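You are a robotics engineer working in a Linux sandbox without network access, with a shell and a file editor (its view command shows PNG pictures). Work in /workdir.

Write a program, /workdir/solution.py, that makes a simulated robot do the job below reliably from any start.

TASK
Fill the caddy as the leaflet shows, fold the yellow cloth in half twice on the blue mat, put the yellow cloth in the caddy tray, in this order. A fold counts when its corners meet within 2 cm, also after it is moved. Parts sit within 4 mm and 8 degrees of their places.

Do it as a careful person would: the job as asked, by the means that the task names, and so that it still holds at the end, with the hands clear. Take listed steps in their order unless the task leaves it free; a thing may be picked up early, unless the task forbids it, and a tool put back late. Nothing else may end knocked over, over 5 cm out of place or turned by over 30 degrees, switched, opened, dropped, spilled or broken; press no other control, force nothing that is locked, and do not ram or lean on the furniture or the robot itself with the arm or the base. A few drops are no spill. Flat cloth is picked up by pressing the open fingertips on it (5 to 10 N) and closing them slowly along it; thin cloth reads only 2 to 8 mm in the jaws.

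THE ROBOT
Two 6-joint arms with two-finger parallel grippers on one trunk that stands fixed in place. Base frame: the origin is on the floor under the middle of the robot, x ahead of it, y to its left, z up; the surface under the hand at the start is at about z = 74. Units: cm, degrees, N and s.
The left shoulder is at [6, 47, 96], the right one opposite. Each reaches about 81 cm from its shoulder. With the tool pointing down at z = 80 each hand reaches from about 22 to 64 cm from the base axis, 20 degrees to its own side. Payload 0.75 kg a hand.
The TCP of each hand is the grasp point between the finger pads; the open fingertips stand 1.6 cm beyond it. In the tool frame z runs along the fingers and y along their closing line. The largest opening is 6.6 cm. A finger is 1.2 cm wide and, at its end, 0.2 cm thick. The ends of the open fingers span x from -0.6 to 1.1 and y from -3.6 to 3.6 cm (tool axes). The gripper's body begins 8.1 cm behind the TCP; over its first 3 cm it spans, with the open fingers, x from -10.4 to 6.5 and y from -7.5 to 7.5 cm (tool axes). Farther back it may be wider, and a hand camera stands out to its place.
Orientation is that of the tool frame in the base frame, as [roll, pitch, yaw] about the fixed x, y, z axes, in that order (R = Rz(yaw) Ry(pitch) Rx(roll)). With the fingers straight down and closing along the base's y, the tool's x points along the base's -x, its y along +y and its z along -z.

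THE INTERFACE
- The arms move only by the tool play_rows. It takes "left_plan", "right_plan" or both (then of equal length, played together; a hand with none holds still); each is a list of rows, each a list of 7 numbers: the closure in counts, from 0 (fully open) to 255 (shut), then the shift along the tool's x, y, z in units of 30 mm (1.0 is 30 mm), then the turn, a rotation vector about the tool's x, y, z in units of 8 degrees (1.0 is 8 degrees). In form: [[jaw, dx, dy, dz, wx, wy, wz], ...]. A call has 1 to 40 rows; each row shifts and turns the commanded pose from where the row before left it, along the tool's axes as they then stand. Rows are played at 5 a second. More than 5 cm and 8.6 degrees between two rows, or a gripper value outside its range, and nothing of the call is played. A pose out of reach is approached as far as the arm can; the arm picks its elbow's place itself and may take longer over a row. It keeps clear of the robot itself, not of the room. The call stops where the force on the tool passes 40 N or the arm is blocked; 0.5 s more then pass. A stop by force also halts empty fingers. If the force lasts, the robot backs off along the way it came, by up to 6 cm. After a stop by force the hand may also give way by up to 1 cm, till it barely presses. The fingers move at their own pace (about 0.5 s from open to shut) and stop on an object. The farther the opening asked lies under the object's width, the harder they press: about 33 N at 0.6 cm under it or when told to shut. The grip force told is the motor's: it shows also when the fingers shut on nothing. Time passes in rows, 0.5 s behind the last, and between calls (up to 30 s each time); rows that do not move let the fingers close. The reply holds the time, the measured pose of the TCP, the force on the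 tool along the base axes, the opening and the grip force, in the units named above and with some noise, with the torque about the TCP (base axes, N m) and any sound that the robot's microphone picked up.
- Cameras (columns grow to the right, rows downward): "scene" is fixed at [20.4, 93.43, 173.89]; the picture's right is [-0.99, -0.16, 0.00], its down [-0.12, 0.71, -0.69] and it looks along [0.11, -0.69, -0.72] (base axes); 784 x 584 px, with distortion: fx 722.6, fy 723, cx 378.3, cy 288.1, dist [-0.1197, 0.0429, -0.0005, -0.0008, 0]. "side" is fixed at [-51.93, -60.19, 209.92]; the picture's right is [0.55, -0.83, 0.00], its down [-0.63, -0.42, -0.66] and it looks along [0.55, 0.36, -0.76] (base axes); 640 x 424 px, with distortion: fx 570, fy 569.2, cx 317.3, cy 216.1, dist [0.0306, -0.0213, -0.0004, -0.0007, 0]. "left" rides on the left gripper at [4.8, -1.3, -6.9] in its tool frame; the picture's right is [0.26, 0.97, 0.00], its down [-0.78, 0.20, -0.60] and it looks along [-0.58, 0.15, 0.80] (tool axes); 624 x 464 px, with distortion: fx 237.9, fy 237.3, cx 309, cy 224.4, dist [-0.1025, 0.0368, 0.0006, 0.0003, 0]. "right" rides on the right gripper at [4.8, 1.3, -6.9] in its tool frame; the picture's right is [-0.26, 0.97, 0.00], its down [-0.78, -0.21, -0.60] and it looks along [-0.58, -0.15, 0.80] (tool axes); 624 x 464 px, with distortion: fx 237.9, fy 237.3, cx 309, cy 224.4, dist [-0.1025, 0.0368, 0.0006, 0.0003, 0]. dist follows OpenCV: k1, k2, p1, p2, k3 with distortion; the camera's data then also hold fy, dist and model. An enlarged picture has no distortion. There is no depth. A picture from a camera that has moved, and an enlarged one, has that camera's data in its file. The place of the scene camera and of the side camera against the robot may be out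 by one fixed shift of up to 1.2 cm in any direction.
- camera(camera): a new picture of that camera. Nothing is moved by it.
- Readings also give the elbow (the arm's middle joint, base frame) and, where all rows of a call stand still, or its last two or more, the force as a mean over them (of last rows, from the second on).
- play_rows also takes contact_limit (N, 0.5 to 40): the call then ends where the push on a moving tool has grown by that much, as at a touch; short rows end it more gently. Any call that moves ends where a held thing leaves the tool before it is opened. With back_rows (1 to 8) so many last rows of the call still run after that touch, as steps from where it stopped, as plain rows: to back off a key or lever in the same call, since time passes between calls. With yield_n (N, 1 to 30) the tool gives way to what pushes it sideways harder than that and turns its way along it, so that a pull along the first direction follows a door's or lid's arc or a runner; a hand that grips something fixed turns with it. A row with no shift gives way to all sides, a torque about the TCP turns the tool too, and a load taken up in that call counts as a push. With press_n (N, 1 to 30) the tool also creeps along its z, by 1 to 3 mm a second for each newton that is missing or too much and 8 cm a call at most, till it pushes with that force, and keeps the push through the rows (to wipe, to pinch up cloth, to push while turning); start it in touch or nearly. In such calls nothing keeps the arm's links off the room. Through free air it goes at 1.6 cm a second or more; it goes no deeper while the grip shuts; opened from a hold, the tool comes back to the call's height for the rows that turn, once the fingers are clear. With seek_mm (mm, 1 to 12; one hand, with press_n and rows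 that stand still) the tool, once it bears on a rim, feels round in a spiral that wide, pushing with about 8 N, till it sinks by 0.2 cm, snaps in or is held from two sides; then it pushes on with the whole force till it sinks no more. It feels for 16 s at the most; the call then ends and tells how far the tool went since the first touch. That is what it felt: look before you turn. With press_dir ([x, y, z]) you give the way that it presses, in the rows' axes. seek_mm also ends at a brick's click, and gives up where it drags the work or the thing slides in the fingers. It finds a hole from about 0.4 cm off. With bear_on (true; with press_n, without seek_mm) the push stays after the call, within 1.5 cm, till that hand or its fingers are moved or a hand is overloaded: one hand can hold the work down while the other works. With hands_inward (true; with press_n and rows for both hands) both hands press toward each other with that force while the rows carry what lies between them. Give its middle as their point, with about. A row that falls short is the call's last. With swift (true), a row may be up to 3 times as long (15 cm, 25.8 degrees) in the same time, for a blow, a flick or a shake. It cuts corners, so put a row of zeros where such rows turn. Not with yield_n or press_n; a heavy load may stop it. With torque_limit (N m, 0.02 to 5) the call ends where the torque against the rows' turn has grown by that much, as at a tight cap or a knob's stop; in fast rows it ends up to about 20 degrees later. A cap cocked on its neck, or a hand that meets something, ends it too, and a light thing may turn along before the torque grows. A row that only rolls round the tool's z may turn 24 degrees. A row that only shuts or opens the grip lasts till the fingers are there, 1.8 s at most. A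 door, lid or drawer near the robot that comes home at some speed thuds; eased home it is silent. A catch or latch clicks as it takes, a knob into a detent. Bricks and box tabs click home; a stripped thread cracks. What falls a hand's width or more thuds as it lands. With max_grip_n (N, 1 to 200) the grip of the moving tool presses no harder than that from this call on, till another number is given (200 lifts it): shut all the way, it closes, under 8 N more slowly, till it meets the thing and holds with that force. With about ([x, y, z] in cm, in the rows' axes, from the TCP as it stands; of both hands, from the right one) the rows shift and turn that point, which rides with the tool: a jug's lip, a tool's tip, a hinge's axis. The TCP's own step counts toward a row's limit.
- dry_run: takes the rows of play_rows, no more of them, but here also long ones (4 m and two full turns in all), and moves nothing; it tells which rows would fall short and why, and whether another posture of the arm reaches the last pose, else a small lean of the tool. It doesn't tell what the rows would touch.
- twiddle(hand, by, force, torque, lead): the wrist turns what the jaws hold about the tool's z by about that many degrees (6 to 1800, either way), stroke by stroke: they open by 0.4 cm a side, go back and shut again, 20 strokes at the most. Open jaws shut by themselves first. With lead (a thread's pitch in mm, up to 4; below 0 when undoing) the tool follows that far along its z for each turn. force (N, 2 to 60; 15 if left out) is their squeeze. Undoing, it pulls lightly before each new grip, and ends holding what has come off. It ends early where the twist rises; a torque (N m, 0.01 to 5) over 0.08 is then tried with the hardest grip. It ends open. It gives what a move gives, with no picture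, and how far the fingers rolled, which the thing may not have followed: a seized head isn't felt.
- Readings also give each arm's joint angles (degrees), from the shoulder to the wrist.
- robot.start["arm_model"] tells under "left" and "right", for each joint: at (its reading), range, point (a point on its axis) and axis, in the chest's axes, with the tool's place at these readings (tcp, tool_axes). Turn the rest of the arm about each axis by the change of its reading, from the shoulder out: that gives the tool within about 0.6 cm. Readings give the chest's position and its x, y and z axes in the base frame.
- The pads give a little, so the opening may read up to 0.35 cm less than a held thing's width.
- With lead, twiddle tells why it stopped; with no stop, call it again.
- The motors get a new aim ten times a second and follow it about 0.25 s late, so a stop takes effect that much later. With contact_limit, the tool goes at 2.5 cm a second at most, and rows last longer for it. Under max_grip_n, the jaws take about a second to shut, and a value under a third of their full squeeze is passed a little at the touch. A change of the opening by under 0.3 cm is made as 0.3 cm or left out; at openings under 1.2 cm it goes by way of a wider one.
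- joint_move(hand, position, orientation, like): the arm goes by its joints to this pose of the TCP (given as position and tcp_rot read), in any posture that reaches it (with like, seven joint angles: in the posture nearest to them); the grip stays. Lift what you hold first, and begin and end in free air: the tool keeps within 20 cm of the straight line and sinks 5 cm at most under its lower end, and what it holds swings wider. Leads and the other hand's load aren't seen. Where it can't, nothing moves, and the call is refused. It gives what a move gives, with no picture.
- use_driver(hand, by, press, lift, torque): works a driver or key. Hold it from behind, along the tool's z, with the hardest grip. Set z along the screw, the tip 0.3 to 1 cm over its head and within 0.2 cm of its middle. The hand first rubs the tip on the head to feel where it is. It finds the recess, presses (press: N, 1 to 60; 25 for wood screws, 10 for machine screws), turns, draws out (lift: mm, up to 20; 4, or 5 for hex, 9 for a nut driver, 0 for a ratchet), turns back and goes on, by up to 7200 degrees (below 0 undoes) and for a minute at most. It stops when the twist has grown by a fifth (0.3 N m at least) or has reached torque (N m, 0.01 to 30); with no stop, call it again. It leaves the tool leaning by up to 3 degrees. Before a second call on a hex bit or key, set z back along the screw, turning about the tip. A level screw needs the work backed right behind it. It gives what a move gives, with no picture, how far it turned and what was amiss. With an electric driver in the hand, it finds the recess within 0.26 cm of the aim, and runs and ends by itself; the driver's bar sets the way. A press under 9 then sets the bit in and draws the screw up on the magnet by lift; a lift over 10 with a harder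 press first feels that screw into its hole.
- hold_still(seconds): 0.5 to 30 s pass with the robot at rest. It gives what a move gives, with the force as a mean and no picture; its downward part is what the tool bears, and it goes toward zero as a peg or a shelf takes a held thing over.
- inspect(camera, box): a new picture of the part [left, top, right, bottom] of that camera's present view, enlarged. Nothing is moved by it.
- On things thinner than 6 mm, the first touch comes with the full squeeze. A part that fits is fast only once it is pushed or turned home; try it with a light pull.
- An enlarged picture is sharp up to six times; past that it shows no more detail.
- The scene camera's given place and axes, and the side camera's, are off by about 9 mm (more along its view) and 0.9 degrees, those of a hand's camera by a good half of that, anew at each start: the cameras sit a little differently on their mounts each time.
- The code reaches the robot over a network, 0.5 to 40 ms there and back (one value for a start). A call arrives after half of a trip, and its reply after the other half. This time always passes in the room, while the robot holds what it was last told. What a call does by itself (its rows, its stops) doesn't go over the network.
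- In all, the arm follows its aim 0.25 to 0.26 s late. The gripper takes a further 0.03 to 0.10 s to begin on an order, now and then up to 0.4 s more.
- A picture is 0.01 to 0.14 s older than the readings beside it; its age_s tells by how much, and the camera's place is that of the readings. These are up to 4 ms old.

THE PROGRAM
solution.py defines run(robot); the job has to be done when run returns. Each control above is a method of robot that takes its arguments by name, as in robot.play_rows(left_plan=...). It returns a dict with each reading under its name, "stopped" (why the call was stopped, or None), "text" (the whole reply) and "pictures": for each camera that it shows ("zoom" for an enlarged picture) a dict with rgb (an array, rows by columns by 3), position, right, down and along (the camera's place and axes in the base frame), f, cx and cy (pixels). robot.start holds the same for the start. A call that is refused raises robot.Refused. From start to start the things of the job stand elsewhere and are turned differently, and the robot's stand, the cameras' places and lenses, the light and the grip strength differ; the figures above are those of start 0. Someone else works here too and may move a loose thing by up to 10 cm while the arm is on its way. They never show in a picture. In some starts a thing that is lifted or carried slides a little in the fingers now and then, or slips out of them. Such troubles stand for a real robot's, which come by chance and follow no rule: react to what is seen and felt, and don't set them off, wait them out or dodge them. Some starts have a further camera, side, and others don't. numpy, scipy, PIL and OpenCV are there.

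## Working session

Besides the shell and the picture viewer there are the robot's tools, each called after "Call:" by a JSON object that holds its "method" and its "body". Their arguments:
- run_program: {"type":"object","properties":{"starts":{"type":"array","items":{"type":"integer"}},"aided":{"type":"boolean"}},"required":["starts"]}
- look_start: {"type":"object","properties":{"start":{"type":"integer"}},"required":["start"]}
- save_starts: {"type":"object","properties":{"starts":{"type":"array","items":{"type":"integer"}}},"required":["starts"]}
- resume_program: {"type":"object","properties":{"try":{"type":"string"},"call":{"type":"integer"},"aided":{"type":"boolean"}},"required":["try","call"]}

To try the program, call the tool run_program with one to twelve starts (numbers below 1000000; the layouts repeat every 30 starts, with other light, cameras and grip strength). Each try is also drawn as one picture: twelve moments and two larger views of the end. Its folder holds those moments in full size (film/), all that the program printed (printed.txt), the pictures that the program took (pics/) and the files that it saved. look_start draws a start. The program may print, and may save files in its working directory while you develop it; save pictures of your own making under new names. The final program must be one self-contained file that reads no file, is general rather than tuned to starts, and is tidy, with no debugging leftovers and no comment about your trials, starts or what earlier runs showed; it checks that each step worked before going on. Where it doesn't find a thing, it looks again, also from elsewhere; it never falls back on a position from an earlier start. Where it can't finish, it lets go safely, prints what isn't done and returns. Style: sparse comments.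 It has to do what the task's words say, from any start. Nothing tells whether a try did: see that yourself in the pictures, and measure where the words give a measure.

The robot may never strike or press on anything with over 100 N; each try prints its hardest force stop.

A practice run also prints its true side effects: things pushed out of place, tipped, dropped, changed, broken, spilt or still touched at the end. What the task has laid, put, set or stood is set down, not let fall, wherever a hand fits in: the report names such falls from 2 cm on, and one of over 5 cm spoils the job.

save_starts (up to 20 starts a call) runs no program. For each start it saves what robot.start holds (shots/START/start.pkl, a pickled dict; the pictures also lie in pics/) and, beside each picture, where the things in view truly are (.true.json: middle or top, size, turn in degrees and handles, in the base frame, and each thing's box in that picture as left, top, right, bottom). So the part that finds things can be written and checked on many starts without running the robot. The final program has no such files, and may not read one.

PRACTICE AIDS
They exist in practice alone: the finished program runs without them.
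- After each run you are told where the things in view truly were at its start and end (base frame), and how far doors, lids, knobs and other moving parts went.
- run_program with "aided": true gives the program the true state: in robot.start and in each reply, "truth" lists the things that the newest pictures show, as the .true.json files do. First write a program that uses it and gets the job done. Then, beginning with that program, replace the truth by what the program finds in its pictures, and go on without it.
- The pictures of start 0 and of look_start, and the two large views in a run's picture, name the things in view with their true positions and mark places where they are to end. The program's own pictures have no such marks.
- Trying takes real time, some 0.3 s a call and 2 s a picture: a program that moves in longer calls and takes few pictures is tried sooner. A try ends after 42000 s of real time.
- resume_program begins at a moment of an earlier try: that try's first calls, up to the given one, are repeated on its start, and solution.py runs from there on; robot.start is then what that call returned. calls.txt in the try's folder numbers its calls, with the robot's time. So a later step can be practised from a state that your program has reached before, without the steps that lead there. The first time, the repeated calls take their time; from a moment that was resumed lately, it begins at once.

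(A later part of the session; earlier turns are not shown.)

Call:
{"method": "run_program", "body": {"starts": [241,243,244,246,248,251,257,258,262,264,266,267], "aided": true}}

```text
start 241: the program crashed; ended at 1672 s after 1036 calls; force stops 0; side effects: none; picture: runs/150_start241/film.png
truly, at the start (base frame, cm): air duster middle [43.4, -20.6, 79.9], turned -82.0 degrees; putty pot middle [45.1, -33.1, 76.8], turned -88.0 degrees; screen spray middle [52.8, -33.4, 79.3], turned 40.0 degrees; swab tube middle [39.1, -12.0, 78.0], turned -59.0 degrees; keyboard brush middle [43.0, -28.3, 77.8], turned 9.0 degrees; yellow cloth middle [47.4, 23.9, 76.2], its own corners [[37.0, 26.2, 75.0], [43.4, 20.8, 74.3], [56.2, 17.1, 74.4], [48.9, 34.7, 74.3]], 23% lying open; blue mat top [48.1, 17.8, 74.2], turned -76.0 degrees; caddy tray top [58.6, -15.7, 74.4], turned -76.0 degrees; caddy middle [61.5, -14.9, 75.5], turned -76.0 degrees
truly, at the end (base frame, cm): air duster middle [68.2, -4.9, 80.3], turned -64.0 degrees; putty pot middle [69.5, -10.1, 77.2], turned -84.0 degrees; screen spray middle [70.6, -14.8, 79.7], turned 31.0 degrees; swab tube middle [71.7, -19.0, 78.4], turned -37.0 degrees; keyboard brush middle [72.6, -22.7, 78.2], turned 46.0 degrees; yellow cloth middle [58.1, -16.2, 75.0], its own corners [[53.8, -7.4, 74.7], [54.0, -6.7, 74.9], [53.6, -7.0, 75.0], [53.2, -8.2, 74.5]], 25% lying open; blue mat top [48.1, 17.8, 74.2], turned -76.0 degrees; caddy tray top [57.2, -16.5, 74.4], turned -76.0 degrees; fan carton middle [34.5, 48.9, 75.2], turned -69.0 degrees; white spares box right front ear middle [27.8, 56.2, 74.1], turned to -0.0 degrees (shut 90.0, open 0.0); white spares box right side middle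 [37.3, 58.5, 74.1], turned to 0.0 degrees (shut 90.0, open 0.0); paste carton middle [46.0, 52.3, 75.1], turned 8.0 degrees; white spares box front wall middle [25.0, 68.1, 74.1], turned to -0.0 degrees (shut 90.0, open 0.0); white spares box wall top middle [22.6, 67.5, 74.1], turned to -0.0 degrees (shut 90.0, open 0.0); white spares box inner wall middle [20.2, 66.9, 74.1], turned to 0.0 degrees (shut 90.0, open 0.0); white spares box right back ear middle [46.5, 60.9, 74.1], turned to 0.0 degrees (shut 90.0, open 0.0)
truly, parts that move: white spares box right front ear turns from 90 (shut) to 0 (open) degrees: -0 at the start, -0 to -0 on the way, -0 at the end; white spares box right side turns from 90 (shut) to 0 (open) degrees: 0 at the start, 0 to 0 on the way, 0 at the end; white spares box right lid wing turns from 90 (shut) to 0 (open) degrees: 0 at the start, 0 to 0 on the way, 0 at the end; white spares box right back ear turns from 90 (shut) to 0 (open) degrees: 0 at the start, 0 to 0 on the way, 0 at the end; white spares box front wall turns from 90 (shut) to 0 (open) degrees: -0 at the start, -0 to -0 on the way, -0 at the end; white spares box wall top turns from 90 (shut) to 0 (open) degrees: -0 at the start, -0 to -0 on the way, -0 at the end; white spares box inner wall turns from 90 (shut) to 0 (open) degrees: 0 at the start, 0 to 0 on the way, 0 at the end; white spares box back wall turns from 90 (shut) to 0 (open) degrees: -0 at the start, -0 to -0 on the way, -0 at the end
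Starting over with the cloth: its corners have come apart.
Starting over with the cloth: the cloth does not lie folded in the tray.
Not done: folding the cloth and putting it in the tray (time).
t 1672.4 3762
Traceback (most recent call last):
  File "solution.py", line 2306, in run
    ended()  # dev
    ~~~~~^^
  File "solution.py", line 2376, in ended
    raise Enough('development build')
<run_path>.Enough: development build

start 243: the program crashed; ended at 825 s after 522 calls; force stops 0; side effects: none; picture: runs/150_start243/film.png
truly, at the start (base frame, cm): air duster middle [35.4, -9.6, 79.9], turned -48.0 degrees; putty pot middle [40.9, -32.1, 76.8], turned 31.0 degrees; screen spray middle [34.1, -31.0, 79.3], turned 139.0 degrees; swab tube middle [34.9, -16.8, 78.0], turned 86.0 degrees; keyboard brush middle [39.1, -23.8, 77.8], turned 15.0 degrees; yellow cloth middle [51.5, 12.3, 76.4], its own corners [[41.8, 14.9, 74.8], [46.1, 10.9, 74.3], [57.7, 3.2, 74.4], [49.9, 22.2, 74.3]], 22% lying open; blue mat top [48.1, 19.7, 74.2], turned -87.0 degrees; caddy tray top [52.1, -15.1, 74.4], turned -87.0 degrees; caddy middle [55.1, -14.9, 75.5], turned -87.0 degrees
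truly, at the end (base frame, cm): air duster middle [63.9, -7.4, 80.3], turned -8.0 degrees; putty pot middle [64.1, -12.6, 77.2], turned -33.0 degrees; screen spray middle [64.0, -17.6, 79.7], turned 137.0 degrees; swab tube middle [64.1, -21.9, 78.4], turned 102.0 degrees; keyboard brush middle [64.2, -25.6, 78.2], turned 90.0 degrees; yellow cloth middle [50.8, -16.3, 75.1], its own corners [[47.0, -7.6, 74.5], [47.1, -7.2, 75.1], [47.6, -6.4, 74.8], [47.5, -7.7, 74.6]], 25% lying open; blue mat top [48.1, 19.7, 74.2], turned -87.0 degrees; caddy tray top [50.6, -16.2, 74.4], turned -89.0 degrees; fan carton middle [40.6, 52.8, 75.2], turned -80.0 degrees; white spares box right front ear middle [35.4, 61.2, 74.1], turned to -0.0 degrees (shut 90.0, open 0.0); white spares box right side middle [45.2, 61.8, 74.1], turned to 0.0 degrees (shut 90.0, open 0.0); paste carton middle [52.5, 54.0, 75.1], turned -3.0 degrees; white spares box inner wall middle [30.0, 73.2, 74.1], turned to 0.0 degrees (shut 90.0, open 0.0); white spares box wall top middle [32.4, 73.4, 74.1], turned to -0.0 degrees (shut 90.0, open 0.0); white spares box front wall middle [34.9, 73.5, 74.1], turned to -0.0 degrees (shut 90.0, open 0.0); white spares box right back ear middle [54.7, 62.4, 74.1], turned to 0.0 degrees (shut 90.0, open 0.0)
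truly, parts that move: white spares box right front ear turns from 90 (shut) to 0 (open) degrees: -0 at the start, -0 to -0 on the way, -0 at the end; white spares box right side turns from 90 (shut) to 0 (open) degrees: 0 at the start, 0 to 0 on the way, 0 at the end; white spares box right back ear turns from 90 (shut) to 0 (open) degrees: 0 at the start, 0 to 0 on the way, 0 at the end; white spares box right lid wing turns from 90 (shut) to 0 (open) degrees: 0 at the start, 0 to 0 on the way, 0 at the end; white spares box inner wall turns from 90 (shut) to 0 (open) degrees: 0 at the start, 0 to 0 on the way, 0 at the end; white spares box wall top turns from 90 (shut) to 0 (open) degrees: -0 at the start, -0 to -0 on the way, -0 at the end; white spares box front wall turns from 90 (shut) to 0 (open) degrees: -0 at the start, -0 to -0 on the way, -0 at the end; white spares box back wall turns from 90 (shut) to 0 (open) degrees: -0 at the start, -0 to -0 on the way, -0 at the end
Done: the caddy is filled and the folded cloth lies in its tray.
t 825.4 1985
Traceback (most recent call last):
  File "solution.py", line 2306, in run
    ended()  # dev
    ~~~~~^^
  File "solution.py", line 2376, in ended
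    raise Enough('development build')
<run_path>.Enough: development build

start 244: the program crashed; ended at 1372 s after 820 calls; force stops 0; side effects: none; picture: runs/150_start244/film.png
truly, at the start (base frame, cm): air duster middle [30.9, 6.4, 79.9], turned -169.0 degrees; putty pot middle [33.5, -8.3, 76.8], turned -43.0 degrees; screen spray middle [32.1, -14.6, 79.3], turned -85.0 degrees; swab tube middle [24.3, 12.5, 78.0], turned -15.0 degrees; keyboard brush middle [29.7, -1.9, 77.8], turned 179.0 degrees; yellow cloth middle [47.7, 37.2, 76.3], its own corners [[36.9, 38.8, 75.5], [40.6, 37.3, 74.3], [51.1, 27.3, 74.3], [47.4, 45.8, 75.0]], 25% lying open; blue mat top [40.6, 37.5, 74.2], turned -82.0 degrees; caddy tray top [47.7, 3.1, 74.4], turned -82.0 degrees; caddy middle [50.7, 3.6, 75.5], turned -82.0 degrees
truly, at the end (base frame, cm): air duster middle [59.9, 10.9, 80.3], turned -148.0 degrees; putty pot middle [60.4, 5.5, 77.2], turned 62.0 degrees; screen spray middle [61.0, 0.7, 79.7], turned -58.0 degrees; swab tube middle [61.5, -3.6, 78.4], turned -88.0 degrees; keyboard brush middle [61.9, -7.3, 78.2], turned 66.0 degrees; yellow cloth middle [46.1, 0.3, 75.0], its own corners [[41.3, 7.9, 74.5], [41.6, 8.0, 74.6], [40.9, 9.7, 74.5], [40.9, 8.7, 74.7]], 26% lying open; blue mat top [40.6, 37.5, 74.2], turned -82.0 degrees; caddy tray top [47.6, 0.9, 74.4], turned -84.0 degrees; fan carton middle [30.3, 69.8, 75.2], turned -75.0 degrees; blue staff t-shirt middle [55.8, -57.0, 76.4], its own corners (two of the hem, then the upper outer ends) [[49.2, -35.0, 74.2], [59.7, -50.9, 74.1], [65.8, -70.4, 74.1], [60.1, -40.5, 74.8]], the middle of its top edge [67.0, -69.2, 74.2], 25% lying open; paste carton middle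 [42.1, 72.0, 75.1], turned 2.0 degrees; white spares box right front ear middle [24.5, 77.7, 74.1], turned to -0.0 degrees (shut 90.0, open 0.0); white spares box right side middle [34.1, 79.1, 74.1], turned to 0.0 degrees (shut 90.0, open 0.0)
truly, parts that move: white spares box right front ear turns from 90 (shut) to 0 (open) degrees: -0 at the start, -0 to -0 on the way, -0 at the end; white spares box right side turns from 90 (shut) to 0 (open) degrees: 0 at the start, 0 to 0 on the way, 0 at the end; white spares box right lid wing turns from 90 (shut) to 0 (open) degrees: 0 at the start, 0 to 0 on the way, 0 at the end; white spares box right back ear turns from 90 (shut) to 0 (open) degrees: 0 at the start, 0 to 0 on the way, 0 at the end; white spares box inner wall turns from 90 (shut) to 0 (open) degrees: 0 at the start, 0 to 0 on the way, 0 at the end; white spares box wall top turns from 90 (shut) to 0 (open) degrees: -0 at the start, -0 to -0 on the way, -0 at the end; white spares box front wall turns from 90 (shut) to 0 (open) degrees: -0 at the start, -0 to -0 on the way, -0 at the end
Starting over with the cloth: the right hand does not get hold of a corner.
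Done: the caddy is filled and the folded cloth lies in its tray.
t 1371.9 3056
Traceback (most recent call last):
  File "solution.py", line 2306, in run
    ended()  # dev
    ~~~~~^^
  File "solution.py", line 2376, in ended
    raise Enough('development build')
<run_path>.Enough: development build

start 246: the program crashed; ended at 1098 s after 665 calls; force stops 0; side effects: none; picture: runs/150_start246/film.png
truly, at the start (base frame, cm): air duster middle [31.4, 1.4, 79.9], turned -31.0 degrees; putty pot middle [34.0, -15.3, 76.8], turned -171.0 degrees; screen spray middle [36.0, -21.6, 79.3], turned 27.0 degrees; swab tube middle [30.2, -9.0, 78.0], turned -1.0 degrees; keyboard brush middle [35.0, -4.8, 77.8], turned 59.0 degrees; yellow cloth middle [45.2, 31.4, 76.4], its own corners [[35.2, 30.7, 75.1], [40.5, 28.3, 74.3], [52.5, 22.4, 74.3], [43.4, 40.6, 74.3]], 22% lying open; blue mat top [39.3, 29.8, 74.2], turned -76.0 degrees; caddy tray top [50.0, -3.6, 74.4], turned -76.0 degrees; caddy middle [52.9, -2.9, 75.5], turned -76.0 degrees
truly, at the end (base frame, cm): air duster middle [57.5, 1.7, 80.3], turned -5.0 degrees; putty pot middle [59.2, -3.3, 77.2], turned -85.0 degrees; screen spray middle [60.6, -7.9, 79.7], turned 36.0 degrees; swab tube middle [61.9, -12.1, 78.4], turned -6.0 degrees; keyboard brush middle [63.3, -15.7, 78.2], turned 109.0 degrees; yellow cloth middle [40.2, 13.0, 75.5], its own corners [[32.3, 16.1, 74.7], [53.5, 4.8, 76.1], [28.1, 11.7, 76.8], [44.7, 17.4, 74.3]], 30% lying open; blue mat top [39.3, 29.8, 74.2], turned -76.0 degrees; caddy tray top [47.4, -10.7, 74.4], turned -72.0 degrees; fan carton middle [25.7, 60.9, 75.2], turned -69.0 degrees; paste carton middle [37.2, 64.3, 75.1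], turned 8.0 degrees; white spares box right side middle [28.5, 70.5, 74.1], turned to 0.0 degrees (shut 90.0, open 0.0); white spares box right front ear middle [19.0, 68.1, 74.1], turned to -0.0 degrees (shut 90.0, open 0.0); white spares box right back ear middle [37.7, 72.9, 74.1], turned to 0.0 degrees (shut 90.0, open 0.0)
truly, parts that move: white spares box right front ear turns from 90 (shut) to 0 (open) degrees: -0 at the start, -0 to -0 on the way, -0 at the end; white spares box right side turns from 90 (shut) to 0 (open) degrees: 0 at the start, 0 to 0 on the way, 0 at the end; white spares box right lid wing turns from 90 (shut) to 0 (open) degrees: 0 at the start, 0 to 0 on the way, 0 at the end; white spares box right back ear turns from 90 (shut) to 0 (open) degrees: 0 at the start, 0 to 0 on the way, 0 at the end; white spares box wall top turns from 90 (shut) to 0 (open) degrees: -0 at the start, -0 to -0 on the way, -0 at the end; white spares box inner wall turns from 90 (shut) to 0 (open) degrees: 0 at the start, 0 to 0 on the way, 0 at the end; white spares box front wall turns from 90 (shut) to 0 (open) degrees: -0 at the start, -0 to -0 on the way, -0 at the end; white spares box back wall turns from 90 (shut) to 0 (open) degrees: -0 at the start, -0 to -0 on the way, -0 at the end
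Starting over with the cloth: the cloth does not hang open.
Starting over with the cloth: the hanging cloth's lowest corner was not seen.
Starting over with the cloth: the left hand does not hold the cloth.
Starting over with the cloth: the left hand does not get hold of a corner.
Not done: folding the cloth and putting it in the tray (time).
t 1097.8 2508
Traceback (most recent call last):
  File "solution.py", line 2306, in run
    ended()  # dev
    ~~~~~^^
  File "solution.py", line 2376, in ended
    raise Enough('development build')
<run_path>.Enough: development build

start 248: the program crashed; ended at 1197 s after 744 calls; force stops 2, the hardest at 50 N; side effects: none; picture: runs/150_start248/film.png
truly, at the start (base frame, cm): air duster middle [28.9, 11.2, 79.9], turned -105.0 degrees; putty pot middle [24.7, -6.8, 76.8], turned -75.0 degrees; screen spray middle [31.2, -12.2, 79.3], turned -167.0 degrees; swab tube middle [28.7, 5.0, 78.0], turned -26.0 degrees; keyboard brush middle [26.8, 0.4, 77.8], turned -142.0 degrees; yellow cloth middle [45.0, 35.7, 76.0], its own corners [[33.6, 37.0, 74.7], [38.2, 33.6, 74.3], [49.9, 26.6, 74.3], [51.3, 46.8, 77.8]], 29% lying open; blue mat top [46.5, 36.4, 74.2], turned -100.0 degrees; caddy tray top [42.3, 1.6, 74.4], turned -100.0 degrees; caddy middle [45.3, 1.0, 75.5], turned -100.0 degrees; fan carton middle [47.0, 70.3, 75.2], turned -93.0 degrees; leaflet middle [79.3, 19.6, 87.3], turned -90.0 degrees; paste carton middle [58.9, 68.7, 75.1], turned -16.0 degrees
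truly, at the end (base frame, cm): air duster middle [52.2, 1.5, 80.3], turned -82.0 degrees; putty pot middle [51.2, -3.9, 77.2], turned 141.0 degrees; screen spray middle [50.5, -8.6, 79.7], turned -177.0 degrees; swab tube middle [49.8, -12.8, 78.4], turned -40.0 degrees; keyboard brush middle [49.1, -16.6, 78.2], turned 172.0 degrees; yellow cloth middle [39.4, 22.7, 75.1], its own corners [[36.0, 18.8, 74.8], [27.0, 27.8, 76.9], [44.4, 36.2, 74.3], [31.4, 10.4, 75.1]], 35% lying open; blue mat top [46.5, 36.4, 74.2], turned -100.0 degrees; caddy tray top [37.5, -4.8, 74.4], turned -100.0 degrees; blue staff t-shirt middle [30.9, -58.0, 76.4], its own corners (two of the hem, then the upper outer ends) [[31.6, -35.0, 74.2], [36.5, -53.5, 74.1], [36.1, -73.9, 74.1], [40.2, -43.8, 74.8]], the middle of its top edge [37.6, -73.1, 74.2], 25% lying open; fan carton middle [47.0, 70.3, 75.2], turned -93.0 degrees
truly, parts that move: white spares box right front ear turns from 90 (shut) to 0 (open) degrees: -0 at the start, -0 to -0 on the way, -0 at the end; white spares box right side turns from 90 (shut) to 0 (open) degrees: 0 at the start, 0 to 0 on the way, 0 at the end; white spares box right lid wing turns from 90 (shut) to 0 (open) degrees: 0 at the start, 0 to 0 on the way, 0 at the end; white spares box right back ear turns from 90 (shut) to 0 (open) degrees: 0 at the start, 0 to 0 on the way, 0 at the end; white spares box inner wall turns from 90 (shut) to 0 (open) degrees: 0 at the start, 0 to 0 on the way, 0 at the end; white spares box wall top turns from 90 (shut) to 0 (open) degrees: -0 at the start, -0 to -0 on the way, -0 at the end; white spares box front wall turns from 90 (shut) to 0 (open) degrees: -0 at the start, -0 to -0 on the way, -0 at the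 end
Starting over with the cloth: its corners do not meet.
Starting over with the cloth: the right hand does not get hold of a corner.
Not done: folding the cloth and putting it in the tray (time).
t 1197.3 2846
Traceback (most recent call last):
  File "solution.py", line 2306, in run
    ended()  # dev
    ~~~~~^^
  File "solution.py", line 2376, in ended
    raise Enough('development build')
<run_path>.Enough: development build

start 251: the program crashed; ended at 1103 s after 675 calls; force stops 0; side effects: none; picture: runs/150_start251/film.png
truly, at the start (base frame, cm): air duster middle [38.8, -24.4, 79.9], turned 76.0 degrees; putty pot middle [39.4, -8.6, 76.8], turned -136.0 degrees; screen spray middle [41.1, -0.7, 79.3], turned -78.0 degrees; swab tube middle [35.9, 2.3, 78.0], turned -124.0 degrees; keyboard brush middle [37.3, -17.9, 77.8], turned -148.0 degrees; yellow cloth middle [63.8, 25.9, 75.9], its own corners [[53.4, 27.2, 74.7], [58.4, 25.2, 74.4], [64.2, 15.4, 74.3], [68.6, 38.9, 74.4]], 29% lying open; blue mat top [56.0, 25.0, 74.2], turned -95.0 degrees; caddy tray top [54.7, -10.0, 74.4], turned -95.0 degrees; caddy middle [57.7, -10.3, 75.5], turned -95.0 degrees
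truly, at the end (base frame, cm): air duster middle [65.4, -5.9, 80.3], turned 45.0 degrees; putty pot middle [64.6, -11.3, 77.2], turned -86.0 degrees; screen spray middle [64.1, -16.0, 79.7], turned -138.0 degrees; swab tube middle [63.4, -20.4, 78.4], turned -130.0 degrees; keyboard brush middle [62.9, -24.1, 78.2], turned -69.0 degrees; yellow cloth middle [49.9, -13.1, 75.0], its own corners [[47.0, -3.8, 74.5], [45.8, -4.5, 75.4], [46.2, -3.6, 75.0], [47.2, -3.6, 74.8]], 25% lying open; blue mat top [56.0, 25.0, 74.2], turned -95.0 degrees; caddy tray top [50.9, -12.6, 74.4], turned -98.0 degrees; fan carton middle [53.6, 58.9, 75.2], turned -88.0 degrees; blue staff t-shirt middle [48.2, -70.4, 76.4], its own corners (two of the hem, then the upper outer ends) [[47.0, -47.4, 74.2], [53.5, -65.4, 74.1], [54.8, -85.7, 74.1], [56.4, -55.4, 74.8]], the middle of its top edge [56.2, -84.9, 74.2], 25% lying open; white spares box right front ear middle [49.8, 68.0, 74.1], turned to -0.0 degrees (shut 90.0, open 0.0)
truly, parts that move: white spares box right front ear turns from 90 (shut) to 0 (open) degrees: -0 at the start, -0 to -0 on the way, -0 at the end; white spares box right side turns from 90 (shut) to 0 (open) degrees: 0 at the start, 0 to 0 on the way, 0 at the end; white spares box right back ear turns from 90 (shut) to 0 (open) degrees: 0 at the start, 0 to 0 on the way, 0 at the end; white spares box right lid wing turns from 90 (shut) to 0 (open) degrees: 0 at the start, 0 to 0 on the way, 0 at the end; white spares box wall top turns from 90 (shut) to 0 (open) degrees: -0 at the start, -0 to -0 on the way, -0 at the end; white spares box inner wall turns from 90 (shut) to 0 (open) degrees: 0 at the start, 0 to 0 on the way, 0 at the end
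Starting over with the cloth: its corners have come apart.
Not done: folding the cloth and putting it in the tray (time).
t 1102.8 2530
Traceback (most recent call last):
  File "solution.py", line 2306, in run
    ended()  # dev
    ~~~~~^^
  File "solution.py", line 2376, in ended
    raise Enough('development build')
<run_path>.Enough: development build

start 257: the program crashed; ended at 1963 s after 1133 calls; force stops 0; side effects: none; picture: runs/150_start257/film.png
truly, at the start (base frame, cm): air duster middle [32.4, -8.8, 79.9], turned -108.0 degrees; putty pot middle [33.6, -28.7, 76.8], turned 134.0 degrees; screen spray middle [41.7, -27.7, 79.3], turned 14.0 degrees; swab tube middle [32.8, -1.0, 78.0], turned -93.0 degrees; keyboard brush middle [29.1, -15.8, 77.8], turned 123.0 degrees; yellow cloth middle [44.3, 20.0, 76.4], its own corners [[36.6, 22.2, 74.5], [38.8, 20.0, 74.5], [46.3, 10.3, 74.6], [44.4, 30.5, 74.4]], 22% lying open; blue mat top [42.6, 24.2, 74.2], turned -82.0 degrees; caddy tray top [49.7, -10.1, 74.4], turned -82.0 degrees; caddy middle [52.7, -9.7, 75.5], turned -82.0 degrees
truly, at the end (base frame, cm): air duster middle [61.0, -0.9, 80.3], turned 146.0 degrees; putty pot middle [61.7, -6.4, 77.2], turned 116.0 degrees; screen spray middle [62.2, -11.0, 79.7], turned 68.0 degrees; swab tube middle [62.6, -15.4, 78.4], turned -88.0 degrees; keyboard brush middle [63.0, -19.2, 78.2], turned 106.0 degrees; yellow cloth middle [36.5, 20.1, 74.7], its own corners [[28.3, 35.2, 74.3], [22.2, 7.9, 74.2], [49.3, 4.4, 74.5], [49.6, 33.9, 74.3]], 84% lying open; blue mat top [42.6, 24.2, 74.2], turned -82.0 degrees; caddy tray top [48.7, -11.1, 74.4], turned -83.0 degrees; fan carton middle [32.2, 56.5,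 75.2], turned -75.0 degrees; white spares box right front ear middle [26.3, 64.5, 74.1], turned to -0.0 degrees (shut 90.0, open 0.0); paste carton middle [44.0, 58.8, 75.1], turned 2.0 degrees; white spares box right side middle [36.0, 65.9, 74.1], turned to 0.0 degrees (shut 90.0, open 0.0); white spares box right back ear middle [45.4, 67.3, 74.1], turned to 0.0 degrees (shut 90.0, open 0.0); white spares box front wall middle [24.7, 76.7, 74.1], turned to -0.0 degrees (shut 90.0, open 0.0); white spares box wall top middle [22.3, 76.3, 74.1], turned to -0.0 degrees (shut 90.0, open 0.0); white spares box inner wall middle [19.9, 75.9, 74.1], turned to 0.0 degrees (shut 90.0, open 0.0)
truly, parts that move: white spares box right front ear turns from 90 (shut) to 0 (open) degrees: -0 at the start, -0 to -0 on the way, -0 at the end; white spares box right side turns from 90 (shut) to 0 (open) degrees: 0 at the start, 0 to 0 on the way, 0 at the end; white spares box right lid wing turns from 90 (shut) to 0 (open) degrees: 0 at the start, 0 to 0 on the way, 0 at the end; white spares box right back ear turns from 90 (shut) to 0 (open) degrees: 0 at the start, 0 to 0 on the way, 0 at the end; white spares box wall top turns from 90 (shut) to 0 (open) degrees: -0 at the start, -0 to -0 on the way, -0 at the end; white spares box inner wall turns from 90 (shut) to 0 (open) degrees: 0 at the start, 0 to 0 on the way, 0 at the end; white spares box front wall turns from 90 (shut) to 0 (open) degrees: -0 at the start, -0 to -0 on the way, -0 at the end; white spares box back wall turns from 90 (shut) to 0 (open) degrees: -0 at the start, -0 to -0 on the way, -0 at the end
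Starting over with the cloth: the second fold is not even.
Starting over with the cloth: the cloth does not lie flat.
Not done: folding the cloth and putting it in the tray (time).
t 1962.6 4857
Traceback (most recent call last):
  File "solution.py", line 2306, in run
    ended()  # dev
    ~~~~~^^
  File "solution.py", line 2376, in ended
    raise Enough('development build')
<run_path>.Enough: development build

start 258: the program crashed; ended at 1417 s after 850 calls; force stops 0; side effects: none; picture: runs/150_start258/film.png
truly, at the start (base frame, cm): air duster middle [38.6, -27.4, 79.9], turned 79.0 degrees; putty pot middle [32.6, -18.7, 76.8], turned 106.0 degrees; screen spray middle [32.5, -3.1, 79.3], turned 128.0 degrees; swab tube middle [29.2, -9.0, 78.0], turned -101.0 degrees; keyboard brush middle [32.2, -24.0, 77.8], turned 16.0 degrees; yellow cloth middle [40.7, 20.1, 76.3], its own corners [[31.6, 23.2, 74.9], [36.1, 16.8, 74.3], [47.4, 12.9, 74.3], [40.4, 27.5, 74.3]], 21% lying open; blue mat top [43.1, 25.0, 74.2], turned -85.0 degrees; caddy tray top [47.9, -9.7, 74.4], turned -85.0 degrees; caddy middle [50.9, -9.4, 75.5], turned -85.0 degrees
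truly, at the end (base frame, cm): air duster middle [59.8, -0.9, 80.3], turned 67.0 degrees; putty pot middle [59.9, -6.4, 77.2], turned 67.0 degrees; screen spray middle [60.4, -11.2, 79.7], turned 121.0 degrees; swab tube middle [60.8, -15.5, 78.4], turned -90.0 degrees; keyboard brush middle [61.0, -19.2, 78.2], turned 62.0 degrees; yellow cloth middle [46.6, -10.7, 75.0], its own corners [[41.4, -1.7, 74.5], [41.6, -3.0, 74.9], [42.6, -1.8, 74.5], [42.8, -1.8, 74.6]], 26% lying open; blue mat top [43.1, 25.0, 74.2], turned -85.0 degrees; caddy tray top [46.9, -10.5, 74.4], turned -86.0 degrees; fan carton middle [34.9, 58.0, 75.2], turned -78.0 degrees; white spares box right front ear middle [29.5, 66.3, 74.1], turned to -0.0 degrees (shut 90.0, open 0.0); paste carton middle [46.8, 59.5, 75.1], turned -1.0 degrees; white spares box right side middle [39.3, 67.1, 74.1], turned to 0.0 degrees (shut 90.0, open 0.0); white spares box right back ear middle [48.8, 67.9, 74.1], turned to 0.0 degrees (shut 90.0, open 0.0); blue staff t-shirt middle [52.1, -70.2, 76.4], its own corners (two of the hem, then the upper outer ends) [[47.0, -47.8, 74.2], [56.4, -64.4, 74.1], [61.3, -84.2, 74.1], [57.5, -54.0, 74.8]], the middle of its top edge [62.5, -83.1, 74.2], 25% lying open; white spares box front wall middle [28.7, 78.6, 74.1], turned to -0.0 degrees (shut 90.0, open 0.0); white spares box wall top middle [26.2, 78.3, 74.1], turned to -0.0 degrees (shut 90.0, open 0.0)
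truly, parts that move: white spares box right front ear turns from 90 (shut) to 0 (open) degrees: -0 at the start, -0 to -0 on the way, -0 at the end; white spares box right side turns from 90 (shut) to 0 (open) degrees: 0 at the start, 0 to 0 on the way, 0 at the end; white spares box right lid wing turns from 90 (shut) to 0 (open) degrees: 0 at the start, 0 to 0 on the way, 0 at the end; white spares box right back ear turns from 90 (shut) to 0 (open) degrees: 0 at the start, 0 to 0 on the way, 0 at the end; white spares box inner wall turns from 90 (shut) to 0 (open) degrees: 0 at the start, 0 to 0 on the way, 0 at the end; white spares box wall top turns from 90 (shut) to 0 (open) degrees: -0 at the start, -0 to -0 on the way, -0 at the end; white spares box front wall turns from 90 (shut) to 0 (open) degrees: -0 at the start, -0 to -0 on the way, -0 at the end
Starting over with the cloth: the cloth could not be picked up.
Done: the caddy is filled and the folded cloth lies in its tray.
t 1417.4 3297
Traceback (most recent call last):
  File "solution.py", line 2306, in run
    ended()  # dev
    ~~~~~^^
  File "solution.py", line 2376, in ended
    raise Enough('development build')
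<run_path>.Enough: development build

start 262: the program crashed; ended at 1038 s after 620 calls; force stops 0; side effects: none; picture: runs/150_start262/film.png
truly, at the start (base frame, cm): air duster middle [27.5, -6.2, 79.9], turned -104.0 degrees; putty pot middle [31.7, 0.3, 76.8], turned -7.0 degrees; screen spray middle [30.4, -29.8, 79.3], turned -157.0 degrees; swab tube middle [25.4, 0.1, 78.0], turned 165.0 degrees; keyboard brush middle [24.5, -18.1, 77.8], turned -87.0 degrees; yellow cloth middle [54.5, 16.7, 76.6], its own corners [[44.6, 17.2, 75.9], [50.2, 14.3, 74.3], [64.0, 10.1, 74.7], [52.9, 24.2, 74.3]], 22% lying open; blue mat top [49.9, 21.3, 74.2], turned -102.0 degrees; caddy tray top [44.5, -13.4, 74.4], turned -102.0 degrees; caddy middle [47.4, -14.0, 75.5], turned -102.0 degrees; leaflet middle [73.2, -15.1, 87.3], turned -101.0 degrees
truly, at the end (base frame, cm): air duster middle [59.0, -8.7, 80.3], turned -140.0 degrees; putty pot middle [57.7, -14.0, 77.2], turned 39.0 degrees; screen spray middle [56.6, -18.7, 79.7], turned -143.0 degrees; swab tube middle [55.5, -22.9, 78.4], turned -147.0 degrees; keyboard brush middle [54.7, -26.5, 78.2], turned -171.0 degrees; yellow cloth middle [41.3, 21.0, 75.4], its own corners [[37.3, 11.4, 74.6], [38.3, 12.4, 74.5], [37.8, 18.6, 74.3], [38.6, 17.9, 74.5]], 23% lying open; blue mat top [49.9, 21.3, 74.2], turned -102.0 degrees; caddy tray top [43.9, -14.0, 74.4], turned -103.0 degrees; fan carton middle [51.5, 55.2, 75.2], turned -95.0 degrees; blue staff t-shirt middle [31.0, -72.6, 76.4], its own corners (two of the hem, then the upper outer ends) [[32.6, -49.6, 74.2], [36.9, -68.2, 74.1], [35.8, -88.6, 74.1], [40.9, -58.6, 74.8]], the middle of its top edge [37.3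, -87.9, 74.2], 25% lying open
truly, parts that move: white spares box right side turns from 90 (shut) to 0 (open) degrees: 0 at the start, 0 to 0 on the way, 0 at the end; white spares box right front ear turns from 90 (shut) to 0 (open) degrees: -0 at the start, -0 to -0 on the way, -0 at the end; white spares box right back ear turns from 90 (shut) to 0 (open) degrees: 0 at the start, 0 to 0 on the way, 0 at the end; white spares box right lid wing turns from 90 (shut) to 0 (open) degrees: 0 at the start, 0 to 0 on the way, 0 at the end; white spares box inner wall turns from 90 (shut) to 0 (open) degrees: 0 at the start, 0 to 0 on the way, 0 at the end; white spares box wall top turns from 90 (shut) to 0 (open) degrees: -0 at the start, -0 to -0 on the way, -0 at the end; white spares box front wall turns from 90 (shut) to 0 (open) degrees: -0 at the start, -0 to -0 on the way, -0 at the end
Starting over with the cloth: the cloth does not hang open.
Starting over with the cloth: the right hand does not get hold of a corner.
solution.py:223: RuntimeWarning: invalid value encountered in arccos
  - np.arccos((a * a + c * c - b * b) / (2 * a * c))) - self.CRANK
solution.py:224: RuntimeWarning: invalid value encountered in arccos
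  elbow = np.degrees(np.arccos((c * c - a * a - b * b) / (2 * a * b))) + self.CRANK
Not done: folding the cloth and putting it in the tray (time).
t 1038.3 2678
Traceback (most recent call last):
  File "solution.py", line 2306, in run
    ended()  # dev
    ~~~~~^^
  File "solution.py", line 2376, in ended
    raise Enough('development build')
<run_path>.Enough: development build

start 264: the program crashed; ended at 1484 s after 877 calls; force stops 0; side effects: none; picture: runs/150_start264/film.png
truly, at the start (base frame, cm): air duster middle [27.4, -6.5, 79.9], turned -82.0 degrees; putty pot middle [24.4, 0.2, 76.8], turned 73.0 degrees; screen spray middle [26.7, -17.0, 79.3], turned -122.0 degrees; swab tube middle [20.8, -10.7, 78.0], turned -10.0 degrees; keyboard brush middle [34.4, -25.9, 77.8], turned -106.0 degrees; yellow cloth middle [40.4, 26.5, 76.1], its own corners [[29.7, 24.3, 76.0], [35.9, 22.9, 74.3], [50.2, 20.6, 74.3], [41.6, 41.5, 74.5]], 26% lying open; blue mat top [40.0, 24.6, 74.2], turned -89.0 degrees; caddy tray top [42.7, -10.3, 74.4], turned -89.0 degrees; caddy middle [45.7, -10.2, 75.5], turned -89.0 degrees
truly, at the end (base frame, cm): air duster middle [55.4, -2.2, 80.3], turned -49.0 degrees; putty pot middle [55.5, -7.6, 77.2], turned -28.0 degrees; screen spray middle [55.4, -12.4, 79.7], turned -134.0 degrees; swab tube middle [55.6, -16.7, 78.4], turned -131.0 degrees; keyboard brush middle [55.6, -20.5, 78.2], turned -97.0 degrees; yellow cloth middle [41.9, -11.4, 74.9], its own corners [[37.6, -2.1, 74.5], [38.9, -2.1, 75.1], [38.6, -2.6, 75.4], [37.0, -2.6, 74.5]], 26% lying open; blue mat top [40.0, 24.6, 74.2], turned -89.0 degrees; caddy tray top [42.1, -11.0, 74.4], turned -89.0 degrees;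 fan carton middle [33.9, 58.0, 75.2], turned -82.0 degrees; paste carton middle [45.9, 58.8, 75.1], turned -5.0 degrees; white spares box right front ear middle [29.1, 66.6, 74.1], turned to -0.0 degrees (shut 90.0, open 0.0); white spares box right side middle [38.9, 66.8, 74.1], turned to 0.0 degrees (shut 90.0, open 0.0); blue staff t-shirt middle [43.2, -71.0, 76.4], its own corners (two of the hem, then the upper outer ends) [[39.4, -48.3, 74.2], [47.8, -65.4, 74.1], [51.4, -85.5, 74.1], [49.6, -55.2, 74.8]], the middle of its top edge [52.8, -84.5, 74.2], 25% lying open; white spares box right back ear middle [48.4, 67.0, 74.1], turned to 0.0 degrees (shut 90.0, open 0.0); white spares box front wall middle [29.0, 78.9, 74.1], turned to -0.0 degrees (shut 90.0, open 0.0); white spares box wall top middle [26.5, 78.9, 74.1], turned to -0.0 degrees (shut 90.0, open 0.0)
truly, parts that move: white spares box right front ear turns from 90 (shut) to 0 (open) degrees: -0 at the start, -0 to -0 on the way, -0 at the end; white spares box right side turns from 90 (shut) to 0 (open) degrees: 0 at the start, 0 to 0 on the way, 0 at the end; white spares box right lid wing turns from 90 (shut) to 0 (open) degrees: 0 at the start, 0 to 0 on the way, 0 at the end; white spares box right back ear turns from 90 (shut) to 0 (open) degrees: 0 at the start, 0 to 0 on the way, 0 at the end; white spares box inner wall turns from 90 (shut) to 0 (open) degrees: 0 at the start, 0 to 0 on the way, 0 at the end; white spares box wall top turns from 90 (shut) to 0 (open) degrees: -0 at the start, -0 to -0 on the way, -0 at the end; white spares box front wall turns from 90 (shut) to 0 (open) degrees: -0 at the start, -0 to -0 on the way, -0 at the end
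Starting over with the cloth: the cloth does not hang straight.
Starting over with the cloth: its corners have come apart.
Not done: folding the cloth and putting it in the tray (time).
t 1483.9 3611
Traceback (most recent call last):
  File "solution.py", line 2306, in run
    ended()  # dev
    ~~~~~^^
  File "solution.py", line 2376, in ended
    raise Enough('development build')
<run_path>.Enough: development build

start 266: the program crashed; ended at 1062 s after 658 calls; force stops 0; side effects: none; picture: runs/150_start266/film.png
truly, at the start (base frame, cm): air duster middle [31.4, -8.6, 79.9], turned -99.0 degrees; putty pot middle [28.7, -15.4, 76.8], turned 123.0 degrees; screen spray middle [27.0, -24.7, 79.3], turned 37.0 degrees; swab tube middle [29.6, 0.3, 78.0], turned -34.0 degrees; keyboard brush middle [34.5, -1.1, 77.8], turned 64.0 degrees; yellow cloth middle [52.1, 12.6, 76.0], its own corners [[41.8, 17.2, 75.3], [45.6, 10.6, 74.4], [55.7, 2.4, 74.4], [61.1, 24.7, 74.3]], 32% lying open; blue mat top [51.9, 20.0, 74.2], turned -103.0 degrees; caddy tray top [46.2, -14.6, 74.4], turned -103.0 degrees; caddy middle [49.2, -15.2, 75.5], turned -103.0 degrees
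truly, at the end (base frame, cm): air duster middle [60.3, -10.1, 80.3], turned -121.0 degrees; putty pot middle [59.0, -15.4, 77.2], turned 129.0 degrees; screen spray middle [57.6, -20.1, 79.7], turned 37.0 degrees; swab tube middle [56.7, -24.3, 78.4], turned 27.0 degrees; keyboard brush middle [55.7, -28.0, 78.2], turned 104.0 degrees; yellow cloth middle [43.9, 19.7, 74.6], its own corners [[44.7, 3.0, 74.4], [42.6, 32.6, 74.3], [39.6, 35.3, 74.3], [34.1, 7.5, 74.8]], 54% lying open; blue mat top [51.9, 20.0, 74.2], turned -103.0 degrees; caddy tray top [45.1, -15.2, 74.4], turned -104.0 degrees; blue staff t-shirt middle [32.2, -73.7, 76.4], its own corners (two of the hem, then the upper outer ends) [[34.0, -50.7, 74.2], [38.1, -69.3, 74.1], [36.8, -89.7, 74.1], [42.2, -59.8, 74.8]], the middle of its top edge [38.4, -89.0, 74.2], 25% lying open; fan carton middle [53.9, 53.9, 75.2], turned -96.0 degrees; white spares box right front ear middle [51.2, 63.4, 74.1], turned to -0.0 degrees (shut 90.0, open 0.0)
truly, parts that move: white spares box right front ear turns from 90 (shut) to 0 (open) degrees: -0 at the start, -0 to -0 on the way, -0 at the end; white spares box right side turns from 90 (shut) to 0 (open) degrees: 0 at the start, 0 to 0 on the way, 0 at the end; white spares box right back ear turns from 90 (shut) to 0 (open) degrees: 0 at the start, 0 to 0 on the way, 0 at the end; white spares box right lid wing turns from 90 (shut) to 0 (open) degrees: 0 at the start, 0 to 0 on the way, 0 at the end; white spares box inner wall turns from 90 (shut) to 0 (open) degrees: 0 at the start, 0 to 0 on the way, 0 at the end; white spares box wall top turns from 90 (shut) to 0 (open) degrees: -0 at the start, -0 to -0 on the way, -0 at the end; white spares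 box front wall turns from 90 (shut) to 0 (open) degrees: -0 at the start, -0 to -0 on the way, -0 at the end
Starting over with the cloth: the left hand does not get hold of a corner.
Starting over with the cloth: the left hand does not get hold of a corner.
Starting over with the cloth: the right hand does not hold the cloth.
Not done: folding the cloth and putting it in the tray (time).
t 1061.6 2671
Traceback (most recent call last):
  File "solution.py", line 2306, in run
    ended()  # dev
    ~~~~~^^
  File "solution.py", line 2376, in ended
    raise Enough('development build')
<run_path>.Enough: development build

start 267: the program crashed; ended at 1203 s after 718 calls; force stops 3, the hardest at 48 N; side effects: none; picture: runs/150_start267/film.png
truly, at the start (base frame, cm): air duster middle [28.7, -7.4, 79.9], turned -64.0 degrees; putty pot middle [30.0, -22.9, 76.8], turned -79.0 degrees; screen spray middle [36.3, -25.4, 79.3], turned 92.0 degrees; swab tube middle [25.5, 2.2, 78.0], turned 42.0 degrees; keyboard brush middle [44.2, -25.1, 77.8], turned 70.0 degrees; yellow cloth middle [41.8, 22.5, 76.1], its own corners [[31.3, 22.6, 74.8], [35.6, 17.8, 74.4], [47.6, 12.2, 74.3], [47.9, 34.4, 76.9]], 27% lying open; blue mat top [39.4, 25.9, 74.2], turned -82.0 degrees; caddy tray top [46.1, -8.5, 74.4], turned -82.0 degrees; caddy middle [49.0, -8.1, 75.5], turned -82.0 degrees
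truly, at the end (base frame, cm): air duster middle [57.6, 0.5, 80.3], turned -39.0 degrees; putty pot middle [58.3, -4.8, 77.2], turned 33.0 degrees; screen spray middle [58.7, -9.7, 79.7], turned 129.0 degrees; swab tube middle [59.3, -13.9, 78.4], turned 7.0 degrees; keyboard brush middle [59.5, -17.7, 78.2], turned 100.0 degrees; yellow cloth middle [39.9, 18.8, 74.7], its own corners [[31.5, 32.6, 75.3], [25.2, 11.5, 74.3], [46.2, 13.3, 75.2], [49.6, 31.9, 74.4]], 68% lying open; blue mat top [39.4, 25.9, 74.2], turned -82.0 degrees; caddy tray top [45.3, -9.5, 74.4], turned -84.0 degrees; fan carton middle [29.6, 58.4, 75.2], turned -75.0 degrees; paste carton middle [41.4, 60.4, 75.1], turned 2.0 degrees; white spares box right front ear middle [23.8, 66.4, 74.1], turned to -0.0 degrees (shut 90.0, open 0.0); white spares box right side middle [33.5, 67.6, 74.1], turned to 0.0 degrees (shut 90.0, open 0.0); blue staff t-shirt middle [53.4, -68.8, 76.4], its own corners (two of the hem, then the upper outer ends) [[47.1, -46.7, 74.2], [57.4, -62.7, 74.1], [63.2, -82.3, 74.1], [57.9, -52.3, 74.8]], the middle of its top edge [64.4, -81.1, 74.2], 25% lying open; white spares box front wall middle [22.4, 78.6, 74.1], turned to -0.0 degrees (shut 90.0, open 0.0); white spares box wall top middle [19.9, 78.3, 74.1], turned to -0.0 degrees (shut 90.0, open 0.0)
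truly, parts that move: white spares box right front ear turns from 90 (shut) to 0 (open) degrees: -0 at the start, -0 to -0 on the way, -0 at the end; white spares box right side turns from 90 (shut) to 0 (open) degrees: 0 at the start, 0 to 0 on the way, 0 at the end; white spares box right lid wing turns from 90 (shut) to 0 (open) degrees: 0 at the start, 0 to 0 on the way, 0 at the end; white spares box inner wall turns from 90 (shut) to 0 (open) degrees: 0 at the start, 0 to 0 on the way, 0 at the end; white spares box wall top turns from 90 (shut) to 0 (open) degrees: -0 at the start, -0 to -0 on the way, -0 at the end; white spares box front wall turns from 90 (shut) to 0 (open) degrees: -0 at the start, -0 to -0 on the way, -0 at the end; white spares box right back ear turns from 90 (shut) to 0 (open) degrees: 0 at the start, 0 to 0 on the way, 0 at the end
Starting over with the cloth: the right hand does not get hold of a corner.
Starting over with the cloth: the cloth does not hang straight.
Not done: folding the cloth and putting it in the tray (time).
t 1203.3 2934
Traceback (most recent call last):
  File "solution.py", line 2306, in run
    ended()  # dev
    ~~~~~^^
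  File "solution.py", line 2376, in ended
    raise Enough('development build')
<run_path>.Enough: development build
```

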